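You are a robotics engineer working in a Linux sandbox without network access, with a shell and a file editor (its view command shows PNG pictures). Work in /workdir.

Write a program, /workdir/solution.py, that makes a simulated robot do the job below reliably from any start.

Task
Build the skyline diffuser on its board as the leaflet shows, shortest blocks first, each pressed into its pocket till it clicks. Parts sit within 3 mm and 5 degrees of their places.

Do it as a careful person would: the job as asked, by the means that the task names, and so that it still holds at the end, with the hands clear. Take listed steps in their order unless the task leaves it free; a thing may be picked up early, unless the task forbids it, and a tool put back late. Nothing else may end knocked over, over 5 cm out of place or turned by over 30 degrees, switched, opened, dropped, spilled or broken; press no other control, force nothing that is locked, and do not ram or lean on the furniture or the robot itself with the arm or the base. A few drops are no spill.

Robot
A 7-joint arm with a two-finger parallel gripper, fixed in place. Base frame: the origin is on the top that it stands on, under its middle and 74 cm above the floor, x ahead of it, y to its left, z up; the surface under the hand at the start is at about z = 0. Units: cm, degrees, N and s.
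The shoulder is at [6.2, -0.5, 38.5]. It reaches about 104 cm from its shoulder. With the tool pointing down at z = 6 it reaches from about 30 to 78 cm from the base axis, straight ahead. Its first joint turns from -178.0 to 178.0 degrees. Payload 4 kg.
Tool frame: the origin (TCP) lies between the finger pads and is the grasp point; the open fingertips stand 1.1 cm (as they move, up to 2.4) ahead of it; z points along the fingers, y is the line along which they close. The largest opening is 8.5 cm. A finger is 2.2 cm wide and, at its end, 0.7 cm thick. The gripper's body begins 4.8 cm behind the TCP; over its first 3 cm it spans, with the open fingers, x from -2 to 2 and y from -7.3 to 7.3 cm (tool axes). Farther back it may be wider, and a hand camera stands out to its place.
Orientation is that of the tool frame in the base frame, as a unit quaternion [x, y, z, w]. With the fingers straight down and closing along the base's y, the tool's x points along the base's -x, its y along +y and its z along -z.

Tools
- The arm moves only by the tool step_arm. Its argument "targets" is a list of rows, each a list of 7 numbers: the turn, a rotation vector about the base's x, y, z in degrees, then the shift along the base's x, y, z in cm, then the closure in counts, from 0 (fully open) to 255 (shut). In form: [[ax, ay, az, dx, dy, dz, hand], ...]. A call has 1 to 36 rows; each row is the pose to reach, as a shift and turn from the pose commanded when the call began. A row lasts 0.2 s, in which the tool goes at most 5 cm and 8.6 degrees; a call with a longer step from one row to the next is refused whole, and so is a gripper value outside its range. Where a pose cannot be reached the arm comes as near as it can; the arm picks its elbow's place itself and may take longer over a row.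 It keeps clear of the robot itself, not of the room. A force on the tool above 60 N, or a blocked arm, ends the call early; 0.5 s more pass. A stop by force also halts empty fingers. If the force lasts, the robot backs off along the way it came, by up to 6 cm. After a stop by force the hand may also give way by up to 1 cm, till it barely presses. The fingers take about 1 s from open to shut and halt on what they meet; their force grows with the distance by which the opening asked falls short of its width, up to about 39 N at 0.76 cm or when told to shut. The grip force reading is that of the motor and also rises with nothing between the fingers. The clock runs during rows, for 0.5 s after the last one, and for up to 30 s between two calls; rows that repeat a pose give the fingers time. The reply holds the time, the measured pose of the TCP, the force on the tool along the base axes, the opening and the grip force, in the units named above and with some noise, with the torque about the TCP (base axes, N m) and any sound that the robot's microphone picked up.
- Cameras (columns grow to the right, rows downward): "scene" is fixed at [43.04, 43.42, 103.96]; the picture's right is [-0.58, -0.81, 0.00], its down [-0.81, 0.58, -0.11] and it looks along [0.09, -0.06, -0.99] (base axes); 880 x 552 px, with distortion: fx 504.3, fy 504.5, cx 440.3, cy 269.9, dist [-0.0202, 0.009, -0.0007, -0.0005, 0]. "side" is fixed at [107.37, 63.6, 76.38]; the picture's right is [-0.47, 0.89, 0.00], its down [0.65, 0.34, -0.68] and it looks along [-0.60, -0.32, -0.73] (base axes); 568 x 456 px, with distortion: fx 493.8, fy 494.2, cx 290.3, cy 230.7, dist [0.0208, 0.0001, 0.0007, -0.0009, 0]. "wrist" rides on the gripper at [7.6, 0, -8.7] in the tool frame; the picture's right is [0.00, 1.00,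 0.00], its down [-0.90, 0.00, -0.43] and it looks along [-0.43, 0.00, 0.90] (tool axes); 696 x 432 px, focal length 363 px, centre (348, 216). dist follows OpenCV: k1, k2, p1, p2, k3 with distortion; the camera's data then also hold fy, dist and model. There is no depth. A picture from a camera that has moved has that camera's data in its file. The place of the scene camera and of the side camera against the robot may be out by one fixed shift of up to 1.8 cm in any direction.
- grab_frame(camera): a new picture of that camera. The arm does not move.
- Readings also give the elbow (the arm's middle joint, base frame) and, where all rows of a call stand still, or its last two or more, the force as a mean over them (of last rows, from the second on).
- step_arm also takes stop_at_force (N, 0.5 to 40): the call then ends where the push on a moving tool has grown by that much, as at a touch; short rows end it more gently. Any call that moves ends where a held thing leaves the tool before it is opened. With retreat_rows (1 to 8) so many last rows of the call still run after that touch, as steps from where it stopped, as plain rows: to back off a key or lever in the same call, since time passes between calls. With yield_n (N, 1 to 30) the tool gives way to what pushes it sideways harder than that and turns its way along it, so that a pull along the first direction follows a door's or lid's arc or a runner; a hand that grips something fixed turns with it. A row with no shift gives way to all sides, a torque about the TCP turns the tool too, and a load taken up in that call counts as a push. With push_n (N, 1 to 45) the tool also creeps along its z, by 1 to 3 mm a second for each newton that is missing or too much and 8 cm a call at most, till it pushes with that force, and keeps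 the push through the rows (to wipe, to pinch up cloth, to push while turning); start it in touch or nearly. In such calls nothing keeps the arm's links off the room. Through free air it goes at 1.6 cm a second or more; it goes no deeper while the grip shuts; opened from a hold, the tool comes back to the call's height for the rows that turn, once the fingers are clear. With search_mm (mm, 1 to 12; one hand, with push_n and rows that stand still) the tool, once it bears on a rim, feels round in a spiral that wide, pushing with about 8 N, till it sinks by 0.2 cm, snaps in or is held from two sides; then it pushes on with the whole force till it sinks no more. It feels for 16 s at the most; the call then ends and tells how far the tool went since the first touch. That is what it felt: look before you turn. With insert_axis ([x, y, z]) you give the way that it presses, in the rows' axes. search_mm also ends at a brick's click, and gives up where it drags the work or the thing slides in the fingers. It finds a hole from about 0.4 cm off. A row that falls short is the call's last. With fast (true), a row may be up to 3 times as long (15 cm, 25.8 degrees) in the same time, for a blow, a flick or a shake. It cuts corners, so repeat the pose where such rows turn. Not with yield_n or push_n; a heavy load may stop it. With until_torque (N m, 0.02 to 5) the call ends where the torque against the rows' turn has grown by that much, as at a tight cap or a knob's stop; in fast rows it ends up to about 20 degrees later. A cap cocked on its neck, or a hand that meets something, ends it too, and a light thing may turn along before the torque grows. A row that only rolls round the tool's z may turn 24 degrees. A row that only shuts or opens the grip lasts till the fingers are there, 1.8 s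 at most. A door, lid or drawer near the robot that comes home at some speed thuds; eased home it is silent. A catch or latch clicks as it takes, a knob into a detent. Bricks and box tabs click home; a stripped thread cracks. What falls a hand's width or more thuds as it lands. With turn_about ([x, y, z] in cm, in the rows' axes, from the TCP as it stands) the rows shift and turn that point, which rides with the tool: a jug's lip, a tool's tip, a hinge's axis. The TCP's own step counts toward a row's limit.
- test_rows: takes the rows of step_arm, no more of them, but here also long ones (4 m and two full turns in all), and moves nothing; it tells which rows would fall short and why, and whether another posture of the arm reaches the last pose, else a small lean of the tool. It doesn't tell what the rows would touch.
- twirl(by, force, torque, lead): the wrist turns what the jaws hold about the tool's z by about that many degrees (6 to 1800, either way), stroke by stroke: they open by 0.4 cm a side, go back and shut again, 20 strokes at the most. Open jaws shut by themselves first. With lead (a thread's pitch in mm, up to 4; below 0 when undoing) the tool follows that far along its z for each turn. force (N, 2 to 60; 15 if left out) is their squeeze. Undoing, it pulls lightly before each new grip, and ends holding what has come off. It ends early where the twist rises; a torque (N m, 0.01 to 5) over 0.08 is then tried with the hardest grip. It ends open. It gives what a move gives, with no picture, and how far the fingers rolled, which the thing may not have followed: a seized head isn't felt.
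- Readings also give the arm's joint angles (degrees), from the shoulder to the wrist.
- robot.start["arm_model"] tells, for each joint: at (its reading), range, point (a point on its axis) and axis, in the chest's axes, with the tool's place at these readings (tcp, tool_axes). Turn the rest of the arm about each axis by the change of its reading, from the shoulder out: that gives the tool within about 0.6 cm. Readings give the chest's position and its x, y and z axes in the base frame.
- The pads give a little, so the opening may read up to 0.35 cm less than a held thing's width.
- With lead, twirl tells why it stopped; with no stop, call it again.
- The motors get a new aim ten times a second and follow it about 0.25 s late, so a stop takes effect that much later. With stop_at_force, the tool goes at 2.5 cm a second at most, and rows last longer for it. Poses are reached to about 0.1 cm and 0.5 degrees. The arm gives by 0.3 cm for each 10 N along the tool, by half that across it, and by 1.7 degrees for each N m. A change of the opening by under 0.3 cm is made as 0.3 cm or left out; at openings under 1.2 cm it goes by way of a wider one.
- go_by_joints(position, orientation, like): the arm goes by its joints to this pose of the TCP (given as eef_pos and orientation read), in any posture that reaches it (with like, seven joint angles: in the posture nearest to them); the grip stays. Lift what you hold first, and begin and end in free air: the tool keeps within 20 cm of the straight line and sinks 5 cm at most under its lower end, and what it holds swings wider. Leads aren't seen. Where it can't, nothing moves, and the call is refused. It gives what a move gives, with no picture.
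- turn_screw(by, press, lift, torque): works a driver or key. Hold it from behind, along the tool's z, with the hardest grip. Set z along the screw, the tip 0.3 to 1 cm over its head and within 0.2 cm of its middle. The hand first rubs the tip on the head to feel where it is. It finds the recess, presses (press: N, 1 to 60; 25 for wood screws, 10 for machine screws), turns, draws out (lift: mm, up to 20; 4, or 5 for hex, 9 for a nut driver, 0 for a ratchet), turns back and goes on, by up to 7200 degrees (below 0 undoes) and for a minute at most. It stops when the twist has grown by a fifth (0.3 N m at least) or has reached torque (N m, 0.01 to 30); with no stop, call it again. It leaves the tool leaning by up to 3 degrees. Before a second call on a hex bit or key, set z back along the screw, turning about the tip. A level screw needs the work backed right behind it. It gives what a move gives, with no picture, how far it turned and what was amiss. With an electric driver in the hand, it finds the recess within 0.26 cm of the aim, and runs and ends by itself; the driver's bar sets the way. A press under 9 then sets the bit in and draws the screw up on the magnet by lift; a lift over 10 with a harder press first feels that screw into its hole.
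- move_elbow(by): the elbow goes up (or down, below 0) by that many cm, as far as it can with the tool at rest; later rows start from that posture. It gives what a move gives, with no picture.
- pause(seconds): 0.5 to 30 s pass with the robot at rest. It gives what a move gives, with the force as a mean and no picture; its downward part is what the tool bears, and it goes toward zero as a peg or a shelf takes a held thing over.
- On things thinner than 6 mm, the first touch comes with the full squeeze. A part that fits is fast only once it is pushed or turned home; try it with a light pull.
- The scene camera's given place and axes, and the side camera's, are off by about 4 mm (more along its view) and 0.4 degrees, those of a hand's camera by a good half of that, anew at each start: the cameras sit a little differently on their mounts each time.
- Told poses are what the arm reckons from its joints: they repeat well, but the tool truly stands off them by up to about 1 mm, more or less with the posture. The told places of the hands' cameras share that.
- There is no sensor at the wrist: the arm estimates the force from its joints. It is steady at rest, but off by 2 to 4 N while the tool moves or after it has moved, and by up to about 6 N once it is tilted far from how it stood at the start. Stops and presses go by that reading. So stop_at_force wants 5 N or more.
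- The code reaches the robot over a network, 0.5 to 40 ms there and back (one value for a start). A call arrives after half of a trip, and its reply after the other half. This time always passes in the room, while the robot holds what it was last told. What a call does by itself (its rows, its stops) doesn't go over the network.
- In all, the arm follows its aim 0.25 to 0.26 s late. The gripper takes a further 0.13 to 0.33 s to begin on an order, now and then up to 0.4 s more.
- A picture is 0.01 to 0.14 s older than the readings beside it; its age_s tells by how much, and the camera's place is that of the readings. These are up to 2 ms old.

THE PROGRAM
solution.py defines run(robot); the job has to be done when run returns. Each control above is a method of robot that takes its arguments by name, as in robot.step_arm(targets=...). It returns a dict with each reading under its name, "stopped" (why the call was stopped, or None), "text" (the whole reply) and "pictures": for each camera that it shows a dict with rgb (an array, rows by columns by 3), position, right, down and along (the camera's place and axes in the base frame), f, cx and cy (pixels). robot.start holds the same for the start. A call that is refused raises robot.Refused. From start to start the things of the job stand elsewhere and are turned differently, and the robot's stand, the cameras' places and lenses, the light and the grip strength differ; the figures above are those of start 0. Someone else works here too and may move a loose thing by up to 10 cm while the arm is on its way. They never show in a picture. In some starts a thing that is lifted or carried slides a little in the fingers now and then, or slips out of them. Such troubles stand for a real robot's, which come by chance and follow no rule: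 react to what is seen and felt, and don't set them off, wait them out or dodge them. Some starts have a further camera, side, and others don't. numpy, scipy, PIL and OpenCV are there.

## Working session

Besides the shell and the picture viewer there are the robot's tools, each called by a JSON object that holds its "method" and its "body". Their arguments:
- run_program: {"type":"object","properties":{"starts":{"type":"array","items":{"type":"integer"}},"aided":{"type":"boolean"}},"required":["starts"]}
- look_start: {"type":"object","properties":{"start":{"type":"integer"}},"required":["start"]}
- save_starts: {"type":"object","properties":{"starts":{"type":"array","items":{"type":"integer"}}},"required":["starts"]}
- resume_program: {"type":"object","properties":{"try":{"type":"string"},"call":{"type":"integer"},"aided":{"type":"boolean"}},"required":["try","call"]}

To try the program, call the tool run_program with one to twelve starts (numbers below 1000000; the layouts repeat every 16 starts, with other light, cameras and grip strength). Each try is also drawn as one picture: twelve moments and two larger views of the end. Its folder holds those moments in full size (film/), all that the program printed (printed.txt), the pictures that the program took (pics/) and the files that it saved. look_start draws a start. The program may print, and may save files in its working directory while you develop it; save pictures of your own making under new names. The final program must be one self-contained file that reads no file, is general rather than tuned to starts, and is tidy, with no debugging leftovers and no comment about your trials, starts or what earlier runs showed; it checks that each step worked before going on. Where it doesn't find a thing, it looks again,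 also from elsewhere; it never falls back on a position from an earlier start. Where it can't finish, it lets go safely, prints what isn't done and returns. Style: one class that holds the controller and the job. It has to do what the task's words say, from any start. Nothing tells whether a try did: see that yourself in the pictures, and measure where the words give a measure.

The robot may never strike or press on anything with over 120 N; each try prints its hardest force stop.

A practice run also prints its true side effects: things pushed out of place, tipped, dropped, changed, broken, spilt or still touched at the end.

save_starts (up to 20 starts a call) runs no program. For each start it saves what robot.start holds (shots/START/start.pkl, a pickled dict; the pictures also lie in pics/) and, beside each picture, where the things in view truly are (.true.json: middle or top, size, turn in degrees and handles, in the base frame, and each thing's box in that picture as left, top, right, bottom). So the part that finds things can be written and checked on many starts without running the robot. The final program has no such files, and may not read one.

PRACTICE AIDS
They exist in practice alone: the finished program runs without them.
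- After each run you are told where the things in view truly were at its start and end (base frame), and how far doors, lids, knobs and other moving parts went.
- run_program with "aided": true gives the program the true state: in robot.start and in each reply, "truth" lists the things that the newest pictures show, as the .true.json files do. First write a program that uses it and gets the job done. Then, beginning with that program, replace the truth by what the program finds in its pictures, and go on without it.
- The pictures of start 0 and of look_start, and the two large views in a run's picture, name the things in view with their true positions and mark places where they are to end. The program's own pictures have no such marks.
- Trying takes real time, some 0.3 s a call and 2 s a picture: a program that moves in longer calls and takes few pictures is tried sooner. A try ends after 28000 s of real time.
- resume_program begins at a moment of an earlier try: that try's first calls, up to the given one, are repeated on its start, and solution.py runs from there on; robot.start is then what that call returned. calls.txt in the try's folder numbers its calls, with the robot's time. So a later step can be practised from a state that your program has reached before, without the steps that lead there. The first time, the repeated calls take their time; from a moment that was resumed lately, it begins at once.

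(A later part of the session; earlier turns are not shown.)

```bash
        self.blocks = self.in_state("held", "set", "seated")
        views = []
        for spin in (0, 70, -70):
            views += self.overview([(0, -8)] if spin else [(21, -3), (-21, -3), (0, -3)], spin=spin)
            before = self.board.pose
            fits = [self.fit_board(views)]
            self.set_board(self.spot_board(views)[0])
            fits.append(self.fit_board(views))
            best = max(fits, key=lambda fit: fit.support * fit.seen)
            self.set_board(best.pose if best.support > 0.5 else before)
            if best.support > 0.5:
                break
        else:
            raise RuntimeError("the board was not found again")
        spotted = self.spot_sheet(views)
        if spotted.share > 0.5:
            self.sheet.pose = spotted.pose
        if not self.held:
            self.take_stock(views)

E
cat > dev.py <<'E'
import pickle, json, glob, sys, time, types, importlib.util, numpy as np, cv2
np.set_printoptions(suppress=True,precision=2,linewidth=170)
def load():
    src=''.join(open(f).read() for f in sorted(glob.glob('/workdir/src/*.py')))
    open('/workdir/main.py','w').write(src)
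    import main; return main
def truth0(s): return json.load(open(f'/workdir/shots/{s%16}/pics/000_scene.true.json'))['things']
def start(s): return pickle.load(open(f'/workdir/shots/{s}/start.pkl','rb'))
def builder(M,st): return M.DiffuserBuilder(types.SimpleNamespace(start=st,Refused=KeyError))
def logviews(b,path):
    V=[]
    for d in pickle.load(open(path,'rb')):
        if d['cam']=='wrist': b.reading=d['move']; V.append(b.make_view(d['pic'],True))
    return V
def yaw(T): return np.degrees(np.arctan2(T[1,0],T[0,0]))
def compare(M,b,T):
    out=[]
    for k in b.blocks:
        c=M.carry(k.pose,[(0,0,M.HEIGHT[k.colour]/2)])[0]
        t=min([t for t in T if k.colour in t['name']],key=lambda t:np.linalg.norm(c-t['centre']))
        e=np.linalg.norm(c-t['centre']); tilt=np.degrees(np.arccos(np.clip(k.pose[2,2],-1,1)))
        dy=(yaw(k.pose)-t['yaw']+45)%90-45 if tilt<45 else (np.degrees(np.arctan2(k.pose[1,2],k.pose[0,2]))-t['yaw']+45)%90-45
        out.append((k.colour,e,dy,tilt-t['tilt']))
    return out
def draw(M,b,view,fits=(),k=1,gamma=0.8):
    im=cv2.resize((255*(np.clip(view.image,0,255)[:,:,::-1]/255)**gamma).astype(np.uint8),None,fx=k,fy=k,interpolation=cv2.INTER_CUBIC)
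    for f in fits:
        for m in getattr(f,'matches',[]):
            if m.view is view:
                px=b.project(view,M.carry(np.linalg.inv(b.eye(view))@f.pose,m.points))
                for p,t,w in zip(px,m.target,m.weight):
                    cv2.circle(im,tuple(int(v) for v in (p+.5)*k),1,(0,255,0) if w>.5 else (255,0,255),-1)
                    if w>.5 and np.linalg.norm(p-t)>1.3: cv2.line(im,tuple(int(v) for v in (p+.5)*k),tuple(int(v) for v in (t+.5)*k),(0,0,255))
    return im
def tile(ims,n,path='/workdir/v/a.png'):
    ims=list(ims)
    while len(ims)%n: ims.append(np.zeros_like(ims[0]))
    cv2.imwrite(path,np.vstack([np.hstack(ims[i:i+n]) for i in range(0,len(ims),n)]))
E
cat > t1.py <<'E'
from dev import *
M=load()
for s in range(16):
    st=start(s); b=builder(M,st); t=time.time(); T=truth0(s)[0]; o=f'{s} '
    print(np.abs(b.forward(b.joints[None])[0]-b.tool).max().round(2),end=' ')
    for cam in ('scene','side'):
        p,m=b.spot_board([b.make_view(st['pictures'][cam],False)])
        o+=f"{cam} {p[:2,3]-T['centre'][:2]} {(yaw(p)-T['yaw']+180)%360-180:.1f} m={m:.2f} | "
    print(o,round(time.time()-t,1))
E
python3 t1.py
```

```text
0.92 0 scene [ 1.46 -1.38] 0.1 m=0.17 | side [-0.11 -1.02] 0.1 m=0.47 |  0.2
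0.22 1 scene [0.49 0.13] 0.0 m=0.43 | side [-20.27   2.32] -125.8 m=0.47 |  0.3
0.19 2 scene [-0.59  1.27] -0.7 m=0.37 | side [  1.96 -19.22] 27.8 m=0.45 |  0.3
0.49 3 scene [-28.52 -12.46] -125.8 m=0.14 | side [-18.04 -22.99] 13.3 m=0.47 |  0.3
0.36 4 scene [ 0.88 -0.55] 0.6 m=0.35 | side [-8.23  0.77] 118.2 m=0.33 |  0.3
0.75 5 scene [-1.06  0.92] 0.2 m=0.54 | side [-1.09  0.55] 0.1 m=0.59 |  0.2
0.45 6 scene [-1.13 -0.09] 0.4 m=0.34 | side [14.29 -2.2 ] -19.6 m=0.37 |  0.3
0.81 7 scene [-1.08 -0.49] 0.3 m=0.30 | side [-1.15 -0.22] -0.6 m=0.85 |  0.3
1.13 8 scene [ 0.85 -1.08] -0.2 m=0.26 | side [-13.17  -7.55] 47.1 m=0.52 |  0.3
0.91 9 scene [-0.69  1.1 ] 0.7 m=0.44 | side [-0.67  1.04] 0.4 m=0.49 |  0.2
0.81 10 scene [-1.39 -0.93] -0.9 m=0.17 | side [-0.24 -0.83] -0.6 m=0.74 |  0.2
0.14 11 scene [ 1.64 -0.  ] 0.6 m=0.26 | side [-10.21  25.16] -146.6 m=0.46 |  0.2
0.97 12 scene [-0.15 -0.31] -0.1 m=0.47 | side [-10.29 -22.46] 32.3 m=0.28 |  0.2
0.21 13 scene [-0.2  -0.98] 0.4 m=0.31 | side [-28.89  -9.14] -76.2 m=0.55 |  0.2
0.85 14 scene [0.01 0.62] -0.2 m=0.57 | side [1.05 0.47] 0.0 m=0.59 |  0.2
0.11 15 scene [-1.6  -0.24] -0.7 m=0.40 | side [-1.49  0.68] -0.2 m=0.75 |  0.2
```

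```bash
cd /workdir && ls -la . src runs | head -100 && cat dev.py && cat t1.py
```

```text
.:
total 124
drwxr-xr-x  8 agent agent  4096 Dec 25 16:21 .
drwxr-xr-x 22 root  root   4096 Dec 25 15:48 ..
-rw-r--r--  1 agent agent  5343 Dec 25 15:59 b.py
-rw-r--r--  1 agent agent  4007 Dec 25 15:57 base.txt
-rw-r--r--  1 agent agent  2183 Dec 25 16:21 dev.py
-rw-r--r--  1 agent agent   774 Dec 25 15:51 dump.py
-rw-r--r--  1 agent agent   652 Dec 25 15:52 m2.py
-rw-r--r--  1 agent agent 48418 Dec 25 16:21 main.py
-rw-r--r--  1 agent agent   697 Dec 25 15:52 mont.py
drwxr-xr-x  2 agent agent  4096 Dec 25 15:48 pics
drwxr-xr-x 15 agent agent  4096 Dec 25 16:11 runs
drwxr-xr-x 18 agent agent  4096 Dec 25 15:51 shots
-rw-r--r--  1 agent agent  6201 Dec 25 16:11 solution.py
drwxr-xr-x  2 agent agent  4096 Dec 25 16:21 src
drwxr-xr-x  3 agent agent  4096 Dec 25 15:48 start0
-rw-r--r--  1 agent agent  1222 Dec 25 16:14 t.py
-rw-r--r--  1 agent agent   431 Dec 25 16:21 t1.py
drwxr-xr-x  2 agent agent  4096 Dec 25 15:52 v

runs:
total 60
drwxr-xr-x 15 agent agent 4096 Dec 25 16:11 .
drwxr-xr-x  8 agent agent 4096 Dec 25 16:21 ..
drwxr-xr-x  4 agent agent 4096 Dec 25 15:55 002_start0
drwxr-xr-x  4 agent agent 4096 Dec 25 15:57 003_start0
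drwxr-xr-x  4 agent agent 4096 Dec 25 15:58 004_start0
drwxr-xr-x  4 agent agent 4096 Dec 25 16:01 005_start0
drwxr-xr-x  4 agent agent 4096 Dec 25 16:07 006_start0
drwxr-xr-x  4 agent agent 4096 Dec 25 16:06 006_start1
drwxr-xr-x  4 agent agent 4096 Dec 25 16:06 006_start12
drwxr-xr-x  4 agent agent 4096 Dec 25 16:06 006_start13
drwxr-xr-x  4 agent agent 4096 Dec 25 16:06 006_start14
drwxr-xr-x  4 agent agent 4096 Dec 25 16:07 006_start2
drwxr-xr-x  4 agent agent 4096 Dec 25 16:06 006_start4
drwxr-xr-x  4 agent agent 4096 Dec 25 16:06 006_start7
drwxr-xr-x  4 agent agent 4096 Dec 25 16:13 007_start0

src:
total 60
drwxr-xr-x 2 agent agent  4096 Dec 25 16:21 .
drwxr-xr-x 8 agent agent  4096 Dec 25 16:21 ..
-rw-r--r-- 1 agent agent  7038 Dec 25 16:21 1_head.py
-rw-r--r-- 1 agent agent 11045 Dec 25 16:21 2_robot.py
-rw-r--r-- 1 agent agent 23939 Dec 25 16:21 3_see.py
-rw-r--r-- 1 agent agent  6396 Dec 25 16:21 4_survey.py
import pickle, json, glob, sys, time, types, importlib.util, numpy as np, cv2
np.set_printoptions(suppress=True,precision=2,linewidth=170)
def load():
    src=''.join(open(f).read() for f in sorted(glob.glob('/workdir/src/*.py')))
    open('/workdir/main.py','w').write(src)
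    import main; return main
def truth0(s): return json.load(open(f'/workdir/shots/{s%16}/pics/000_scene.true.json'))['things']
def start(s): return pickle.load(open(f'/workdir/shots/{s}/start.pkl','rb'))
def builder(M,st): return M.DiffuserBuilder(types.SimpleNamespace(start=st,Refused=KeyError))
def logviews(b,path):
    V=[]
    for d in pickle.load(open(path,'rb')):
        if d['cam']=='wrist': b.reading=d['move']; V.append(b.make_view(d['pic'],True))
    return V
def yaw(T): return np.degrees(np.arctan2(T[1,0],T[0,0]))
def compare(M,b,T):
    out=[]
    for k in b.blocks:
        c=M.carry(k.pose,[(0,0,M.HEIGHT[k.colour]/2)])[0]
        t=min([t for t in T if k.colour in t['name']],key=lambda t:np.linalg.norm(c-t['centre']))
        e=np.linalg.norm(c-t['centre']); tilt=np.degrees(np.arccos(np.clip(k.pose[2,2],-1,1)))
        dy=(yaw(k.pose)-t['yaw']+45)%90-45 if tilt<45 else (np.degrees(np.arctan2(k.pose[1,2],k.pose[0,2]))-t['yaw']+45)%90-45
        out.append((k.colour,e,dy,tilt-t['tilt']))
    return out
def draw(M,b,view,fits=(),k=1,gamma=0.8):
    im=cv2.resize((255*(np.clip(view.image,0,255)[:,:,::-1]/255)**gamma).astype(np.uint8),None,fx=k,fy=k,interpolation=cv2.INTER_CUBIC)
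    for f in fits:
        for m in getattr(f,'matches',[]):
            if m.view is view:
                px=b.project(view,M.carry(np.linalg.inv(b.eye(view))@f.pose,m.points))
                for p,t,w in zip(px,m.target,m.weight):
                    cv2.circle(im,tuple(int(v) for v in (p+.5)*k),1,(0,255,0) if w>.5 else (255,0,255),-1)
                    if w>.5 and np.linalg.norm(p-t)>1.3: cv2.line(im,tuple(int(v) for v in (p+.5)*k),tuple(int(v) for v in (t+.5)*k),(0,0,255))
    return im
def tile(ims,n,path='/workdir/v/a.png'):
    ims=list(ims)
    while len(ims)%n: ims.append(np.zeros_like(ims[0]))
    cv2.imwrite(path,np.vstack([np.hstack(ims[i:i+n]) for i in range(0,len(ims),n)]))
from dev import *
M=load()
for s in range(16):
    st=start(s); b=builder(M,st); t=time.time(); T=truth0(s)[0]; o=f'{s} '
    print(np.abs(b.forward(b.joints[None])[0]-b.tool).max().round(2),end=' ')
    for cam in ('scene','side'):
        p,m=b.spot_board([b.make_view(st['pictures'][cam],False)])
        o+=f"{cam} {p[:2,3]-T['centre'][:2]} {(yaw(p)-T['yaw']+180)%360-180:.1f} m={m:.2f} | "
    print(o,round(time.time()-t,1))
```

```bash
cd /workdir && cat src/1_head.py && cat src/2_robot.py
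```

```text
"""Builds the skyline diffuser: every block goes into the pocket that the leaflet's map gives it.

The wrist camera is calibrated on the board. Board, leaflet and blocks are found by their colours
and then fitted by their edges. Grips and ways are planned against a box model of hand and table.
Units are cm, degrees and N; a pose is a 4x4 matrix, and a box is a pair (pose, half sizes).
"""
import itertools
from types import SimpleNamespace as Record

import cv2
import numpy as np
from numpy.linalg import inv, norm
from scipy.optimize import linear_sum_assignment
from scipy.spatial.transform import Rotation

# The kit. A block's frame lies under the middle of its foot; the board's has y away from the label.
HEIGHT = {"yellow": 3.5, "teal": 6.0, "red": 8.5, "black": 11.0}
COUNT = {"yellow": 4, "teal": 3, "red": 4, "black": 4}
HALF, FOOT_HALF, FOOT = 1.9, 1.62, 1.1
BOARD_X, BOARD_Y, BOARD_TOP = 9.4, 10.2, 4.4
POCKET_HALF, POCKET_LIP, POCKET_FLOOR = 1.68, 4.2, 3.3
POCKETS = {(row, col): (4.0 * col - 6.0, 6.8 - 4.0 * row)
           for row in range(4) for col in range(4) if (row, col) != (1, 2)}
LABEL_X, LABEL_Y = (-7.0, 7.0), (-9.5, -7.9)
SHEET_HALF, SHEET_LENGTH, SHEET_LEAN = 21.1, 30.7, 60.0
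MAP_MIDDLE, MAP_SCALE = (12.6, 6.3), 0.49

# The robot.
DOWN = np.diag([-1.0, 1.0, -1.0, 1.0])
PLATE = (-10.5, 13.5), (-14.5, 23.0), (0.0, 11.0)
JOINT_LOW = np.array([-170.0, 2.0, -170.0, 14.0, -160.0, -110.0, -160.0])
JOINT_HIGH = np.array([170.0, 115.0, 170.0, 141.0, 160.0, 110.0, 160.0])
FULL_GAP, WIDE_GAP, NARROW_GAP, GRIP_GAP = 8.5, 5.4, 4.6, 2 * HALF
GUARD_FORCE, PRESS_FORCE = 9.0, 38.0

# How far a fitted pose may be expected to change: three shifts and three turns.
ON_TABLE = np.array([1.0, 1.0, 0.03, 0.05, 0.05, 10.0])
IN_HAND = np.array([0.6, 0.08, 0.6, 0.3, 6.0, 0.3])
ANY_WAY = np.array([1.0, 1.0, 1.0, 10.0, 10.0, 10.0])
ON_MOUNT = np.array([0.3, 0.3, 0.6, 0.4, 0.4, 0.4])


def turn(axis, degrees):
    angle = np.radians(np.asarray(degrees, float))
    i, j = {"x": (1, 2), "y": (2, 0), "z": (0, 1)}[axis]
    pose = np.tile(np.eye(4), angle.shape + (1, 1))
    pose[..., i, i] = pose[..., j, j] = np.cos(angle)
    pose[..., j, i], pose[..., i, j] = np.sin(angle), -np.sin(angle)
    return pose


def shift(x, y, z):
    offset = np.stack(np.broadcast_arrays(x, y, z), -1)
    pose = np.tile(np.eye(4), offset.shape[:-1] + (1, 1))
    pose[..., :3, 3] = offset
    return pose


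def twist(change):
    """The pose for three shifts and a rotation vector."""
    pose = shift(change[..., 0], change[..., 1], change[..., 2])
    pose[..., :3, :3] = Rotation.from_rotvec(change[..., 3:], degrees=True).as_matrix()
    return pose


def difference(start, end):
    """Shift and rotation vector from one pose to another, in the base's axes."""
    rotation = Rotation.from_matrix(end[:3, :3] @ start[:3, :3].T)
    return end[:3, 3] - start[:3, 3], rotation.as_rotvec(degrees=True)


def carry(pose, points):
    return np.asarray(points, float) @ np.swapaxes(pose[..., :3, :3], -1, -2) + pose[..., None, :3, 3]


def grid(*axes):
    return np.array(list(itertools.product(*axes)), float)


def ramp(value, width):
    return np.clip(0.5 + value / width, 0, 1)


def box(frame, xs, ys, zs):
    ends = np.array([xs, ys, zs], float)
    return frame @ shift(*ends.mean(1)), np.abs(ends[:, 1] - ends[:, 0]) / 2


def grown(boxes, margin):
    return [(pose, half + margin) for pose, half in boxes]


def corners(solid):
    return carry(solid[0], grid(*[(-1, 1)] * 3) * solid[1])


def distance_to(points, boxes):
    """Distances from points (..., 3) to boxes, as (..., box)."""
    poses, halves = map(np.array, zip(*boxes))
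    axes = poses[:, :3, :3].transpose(1, 0, 2).reshape(3, -1)
    origins = np.einsum("ki,kij->kj", poses[:, :3, 3], poses[:, :3, :3])
    local = (points @ axes).reshape(points.shape[:-1] + (-1, 3)) - origins
    return norm(np.maximum(np.abs(local) - halves, 0), axis=-1)


def clearance(frames, parts, obstacles, enough=1.0):
    """For each frame, the least gap between its boxes and the obstacles (by separating axes)."""
    part_poses, part_halves = map(np.array, zip(*parts))
    poses, halves = map(np.array, zip(*obstacles))
    least = np.full(len(frames), float(enough))
    for first in range(0, len(frames), 500):
        placed = frames[first:first + 500, None] @ part_poses
        apart = distance_to(placed[..., :3, 3], obstacles) - norm(part_halves, axis=1)[:, None]
        n, m, k = np.nonzero(apart < enough)
        relative = inv(poses)[k] @ placed[n, m]
        own = relative[:, :3, :3].transpose(0, 2, 1)
        other = np.broadcast_to(np.eye(3), own.shape)
        axes = np.concatenate([other, own, np.cross(other[:, :, None], own[:, None]).reshape(-1, 9, 3)], 1)
        length = norm(axes, axis=2)
        gaps = (np.abs(axes @ relative[:, :3, 3:]) - np.abs(axes) @ halves[k][:, :, None]
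                - np.abs(axes @ relative[:, :3, :3]) @ part_halves[m][:, :, None])[..., 0]
        gaps = np.where(length > 1e-3, gaps / np.maximum(length, 1e-3), -np.inf)
        np.minimum.at(least, first + n, gaps.max(1))
    return least


def hidden(eye, points, boxes):
    """Which points the boxes hide from the eye."""
    poses, halves = map(np.array, zip(*boxes))
    start = carry(inv(poses), [eye])
    ray = carry(inv(poses), points) - start
    ray[np.abs(ray) < 1e-9] = 1e-9
    low, high = (-halves[:, None] - start) / ray, (halves[:, None] - start) / ray
    enter, leave = np.minimum(low, high).max(2), np.maximum(low, high).min(2)
    return ((enter < leave) & (enter < 1) & (leave > 0)).any(0)


def sample(image, pixels):
    """Image values at pixels (rows, columns, 2); zero outside."""
    pixels = np.clip(pixels, -9999, 9999).astype(np.float32)
    return np.concatenate([cv2.remap(image, pixels[i:i + 30000], None, cv2.INTER_LINEAR)
                           for i in range(0, len(pixels), 30000)])


def edges_of(solid, paint, spacing=0.35):
    """Points along a box's edges, with the edge's direction and its two faces. A flat box has four."""
    pose, half = solid
    axes, found = pose[:3, :3].T, []
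    flat = half[2] == 0
    for i, j, k in ((0, 1, 2), (1, 0, 2)) + (() if flat else ((2, 0, 1),)):
        steps = np.linspace(0.35 - half[i], half[i] - 0.35, max(2, int(2 * half[i] / spacing)))
        for a, b in itertools.product((-1, 1), (1,) if flat else (-1, 1)):
            points = pose[:3, 3] + steps[:, None] * axes[i] + a * half[j] * axes[j] + b * half[k] * axes[k]
            found.append(Record(points=points, along=axes[i], middle=pose[:3, 3], paint=paint,
                                faces=np.array([-axes[k] if flat else a * axes[j], b * axes[k]])))
    return found


def patch(paint, points, weight, normal=(0, 0, 1)):
    """Surface points that speak for a pose (against it, with a weight below 0) where they show a paint."""
    return Record(paint=paint, points=points, weights=np.full(len(points), weight / len(points)),
                  normals=np.tile(np.array(normal, float), (len(points), 1)))


class DiffuserBuilder:
    """The robot's controller and the job. A step that goes wrong raises RuntimeError and is planned anew."""

    def __init__(self, robot):
        self.robot = robot
        self.reading = robot.start
        self.closure = 0
        self.heard = ""
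        self.random = np.random.default_rng(0)
        arm = robot.start["arm_model"]
        points = np.array(arm["point"] + [arm["tcp"]]) + robot.start["chest position"]
        self.shoulder = np.array([*points[0, :2], points[1, 2]])
        self.links = norm(points[[3, 5, 7]] - points[[1, 3, 5]], axis=1)
        self.lens = inv(self.tool) @ self.camera_pose(robot.start["pictures"]["wrist"])
        self.mount = np.eye(4)
        self.wood = None
        self.board = self.sheet = self.held = self.grip = None
        self.blocks = []
        self.colours = {}
        self.table_points = [(0.0, 0.0)]
        self.failed_poses = []

    # ---------------------------------------------------------------- the arm and the hand

    @property
    def tool(self):
        pose = shift(*self.reading["eef_pos"])
        pose[:3, :3] = Rotation.from_quat(self.reading["orientation"]).as_matrix()
        return pose

    @property
    def joints(self):
        return np.array(self.reading["joint angles"])

    def bearing(self, point):
        return np.degrees(np.arctan2(point[..., 1] - self.shoulder[1], point[..., 0] - self.shoulder[0]))

    def forward(self, joints):
        pose = shift(*self.shoulder) @ turn("z", joints[:, 0])
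        for i, link in enumerate(self.links):
            pose = pose @ turn("y", joints[:, 2 * i + 1]) @ shift(0, 0, link) @ turn("z", -joints[:, 2 * i + 2])
        return pose @ turn("z", 180)

    def inverse(self, poses, near=None):
        """Joint angles with the elbow up, and whether they lie well within the arm's limits."""
        upper, fore, hand = self.links
        wrist = poses[:, :3, 3] - hand * poses[:, :3, 2]
        out, up = norm((wrist - self.shoulder)[:, :2], axis=1), wrist[:, 2] - self.shoulder[2]
        bend = np.arccos(np.clip((out ** 2 + up ** 2 - upper ** 2 - fore ** 2) / (2 * upper * fore), -1, 1))
        lean = np.degrees(np.arctan2(out, up) - np.arctan2(fore * np.sin(bend), upper + fore * np.cos(bend)))
        swing, bend = self.bearing(wrist), np.degrees(bend)
        rest = turn("y", -lean - bend) @ turn("z", -swing) @ poses @ turn("z", 180)
        pitch = np.degrees(np.arccos(np.clip(rest[:, 2, 2], -1, 1)))
        roll = np.where(pitch < 3, 0, np.degrees(np.arctan2(rest[:, 1, 2], rest[:, 0, 2])))
        spin = np.degrees(np.arctan2(rest[:, 1, 0] - rest[:, 0, 1], rest[:, 0, 0] + rest[:, 1, 1])) - roll
        both = np.array([[swing, lean, 0 * lean, bend, flip - roll, sign * pitch, flip - spin]
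                         for flip, sign in ((0, 1), (180, -1))]).transpose(0, 2, 1)
        both = (both + 180) % 360 - 180
        fits = ((both >= JOINT_LOW) & (both <= JOINT_HIGH)).all(2)
        if near is None:
            pick = np.argmin(np.abs(both[..., 4]) + 0.5 * np.abs(both[..., 6]) + 1000 * ~fits, axis=0)
        else:
            pick = np.argmin(np.abs(both - near).sum(2), axis=0)
        every = np.arange(len(poses))
        return both[pick, every], fits[pick, every]

    @staticmethod
    def fingertip(gap):
        """How far the fingertips stand ahead of the TCP; they swing forward as they close."""
        return np.sqrt(5.75 ** 2 - (gap / 2 - 0.57) ** 2) - 3.3

    def finger_boxes(self, gap):
        half, tip = gap / 2, self.fingertip(gap)
        parts = [(1.1, half, half + 0.75, tip - 3.75, tip),
                 (1.0, half, half + 1.45, tip - 3.75, tip - 0.6),
                 (1.4, half, half + 2.4, tip - 5.0, tip - 3.6),
                 (1.4, half, half + 3.5, tip - 7.0, tip - 4.2),
                 (2.0, half, half + 1.4, -8.5, tip - 5.2),
                 (1.4, 3.0, max(7.1, half + 3.3), -9.8, tip - 7.0)]
        boxes = [box(np.eye(4), (-x, x), (side * y0, side * y1), (z0, z1))
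                 for x, y0, y1, z0, z1 in parts for side in (-1, 1)]
        return boxes + [box(np.eye(4), (-2.0, 2.0), (-4.3, 4.3), (-10.5, -4.8))]

    def hand_boxes(self, gap):
        """Fingers, then the gripper's body, the box at its back, both cameras and the wrist."""
        parts = [((-3.8, 3.8), 3.8, (-27.0, -10.3)), ((-5.6, -3.2), 1.9, (-12.5, -8.4)),
                 ((3.8, 10.3), 1.6, (-13.0, -8.2)), ((3.8, 8.2), 4.9, (-17.4, -14.0)),
                 ((-5.5, 5.5), 5.5, (-36.5, -26.0))]
        return self.finger_boxes(gap) + grown([box(np.eye(4), xs, (-y, y), zs) for xs, y, zs in parts], 0.3)

    def take_reading(self, reply):
        self.reading = reply
        self.heard += str(reply.get("heard", ""))
        if self.held:
            self.held.pose = self.tool @ inv(self.grip)
            if reply["finger_gap"] < GRIP_GAP - 0.6 or "left the" in (reply["stopped"] or ""):
                colour, self.held = self.held.colour, None
                self.blocks = [block for block in self.blocks if block.state != "held"]
                raise RuntimeError(f"the {colour} block slipped out of the fingers")

    def step(self, rows, **options):
        targets = [[*map(float, row), self.closure] for row in rows]
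        self.take_reading(self.robot.step_arm(targets=targets, **options))

    def move(self, goal, guard=None):
        """Moves the tool in a straight line. Returns False if it met something on the way."""
        offset, rotation = difference(self.tool, goal)
        count = int(np.clip(np.ceil(max(norm(offset) / (0.5 if guard else 2.5), norm(rotation) / 5)), 1, 35))
        rows = [np.r_[rotation, offset] * min(1, i / count) for i in range(1, count + 2)]
        self.step(rows, **({"stop_at_force": guard} if guard else {}))
        offset, rotation = difference(self.tool, goal)
        return not self.reading["stopped"] and norm(offset) < 0.5 and norm(rotation) < 2

    def reach(self, goal, guard=GUARD_FORCE):
        if not self.move(goal, guard):
            raise RuntimeError(f"the hand stopped short of its goal: {self.reading['stopped']}")

    def settle(self, goal):
        """Takes out what a move has left of the way to the goal."""
        for _ in range(2):
            offset, rotation = difference(self.tool, goal)
            if norm(offset) > 0.05 or norm(rotation) > 0.2:
                self.move(goal)

    def rise(self, by):
        """Goes straight up, as far as the arm reaches."""
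        steps = shift(0, 0, np.linspace(0, by, 9)) @ self.tool
        bends = self.inverse(steps)[0][:, 3]
        self.move(steps[max(1, np.argmin(np.r_[bends[1:] > 8, False]))])

    def set_gap(self, gap):
        self.closure = 255 if gap == 0 else int(np.clip(round((8.52 - gap) / 0.0334), 0, 255))
        self.step(np.zeros((3, 6)))

    def go_by_joints(self, start, end):
        """Follows the straight line between two postures, in parts where the tool would swing wide."""
        path = self.forward(np.linspace(start, end, 11))
        points = path[:, :3, 3]
        if (norm(points - np.linspace(points[0], points[-1], 11), axis=1).max() > 12
                or points[:, 2].min() < min(points[0, 2], points[-1, 2]) - 3):
            self.go_by_joints(start, (start + end) / 2)
            self.go_by_joints((start + end) / 2, end)
            return
        orientation = Rotation.from_matrix(path[-1, :3, :3]).as_quat()
        self.take_reading(self.robot.go_by_joints(position=points[-1].tolist(), orientation=orientation.tolist(),
                                                  like=end.tolist()))
        if self.reading["stopped"]:
            raise RuntimeError(f"the arm was stopped on its way: {self.reading['stopped']}")

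    def travel(self, goal, posture):
        """Goes up, across and to the goal or straight above it, higher than any loose block can stand."""
        parts = self.hand_boxes(self.reading["finger_gap"])
        if self.held:
            parts.append(box(inv(self.grip), (-HALF, HALF), (-HALF, HALF), (0, HEIGHT[self.held.colour])))
        obstacles = self.obstacles(self.held) + [box(np.eye(4), (-200, 200), (-200, 200), (0, max(HEIGHT.values())))]
        for _ in range(3):
            ends = np.array([self.tool, goal])
            lowest = np.array([min(corners((end @ pose, half))[:, 2].min() for pose, half in parts) for end in ends])
            for level in np.arange(12.5, 45, 1.5):
                lifts = np.maximum(level - lowest, 0)
                joints, fits = self.inverse(shift(0, 0, lifts) @ ends, np.array([self.joints, posture]))
                start = joints[0] if lifts[0] > 0.3 else self.joints
                path = self.forward(np.linspace(start, joints[1], 40))
                if fits[1] and start[3] > 8 and clearance(path, parts, obstacles, 1.5).min() > 0.9:
                    break
            else:
                raise RuntimeError("there is no free way for the arm")
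            if lifts[0] <= 0.3:
                break
            self.reach(shift(0, 0, lifts[0]) @ self.tool, guard=None)
        self.go_by_joints(self.joints, joints[1])
        self.move(shift(0, 0, lifts[1]) @ goal)

    # ---------------------------------------------------------------- the model of the table

    def seat(self, cell):
        return self.board.pose @ shift(*POCKETS[cell], POCKET_FLOOR)

    def in_state(self, *states):
        return [block for block in self.blocks if block.state in states]

    def set_board(self, pose):
        self.board.pose = pose
        for block in self.in_state("set", "seated"):
            block.pose = self.seat(block.cell)

    @staticmethod
    def block_boxes(colour, pose):
        """The painted body and the bare foot."""
        return [box(pose, (-HALF, HALF), (-HALF, HALF), (FOOT, HEIGHT[colour])),
                box(pose, (-FOOT_HALF, FOOT_HALF), (-FOOT_HALF, FOOT_HALF), (0, FOOT))]

    def board_box(self, top=BOARD_TOP):
        return box(self.board.pose, (-BOARD_X, BOARD_X), (-BOARD_Y, BOARD_Y), (0, top))

    def room_boxes(self):
        """The robot's stand, the leaflet, and all that lies behind the leaflet, where a wall may be."""
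        boxes = [box(np.eye(4), *PLATE), box(shift(*self.shoulder[:2], 0), (-7, 7), (-7, 7), (0, 48))]
        if self.sheet:
            face = self.sheet.pose @ turn("x", SHEET_LEAN)
            boxes += grown([box(face, (-SHEET_HALF, SHEET_HALF), (0, SHEET_LENGTH), (-6, 0))], 0.8)
            depth = SHEET_LENGTH * np.cos(np.radians(SHEET_LEAN))
            boxes.append(box(self.sheet.pose, (-45, 45), (depth + 2, depth + 60), (0, 150)))
        return boxes

    def obstacles(self, *without):
        boxes = [box(np.eye(4), (-200, 200), (-200, 200), (-20, 0.2))] + self.room_boxes()
        if self.board:
            boxes += grown([self.board_box()], 0.15)
        for block in self.blocks:
            if not any(block is other for other in without):
                boxes += grown(self.block_boxes(block.colour, block.pose), 0.25 if block.state == "loose" else 0.12)
        return boxes
```

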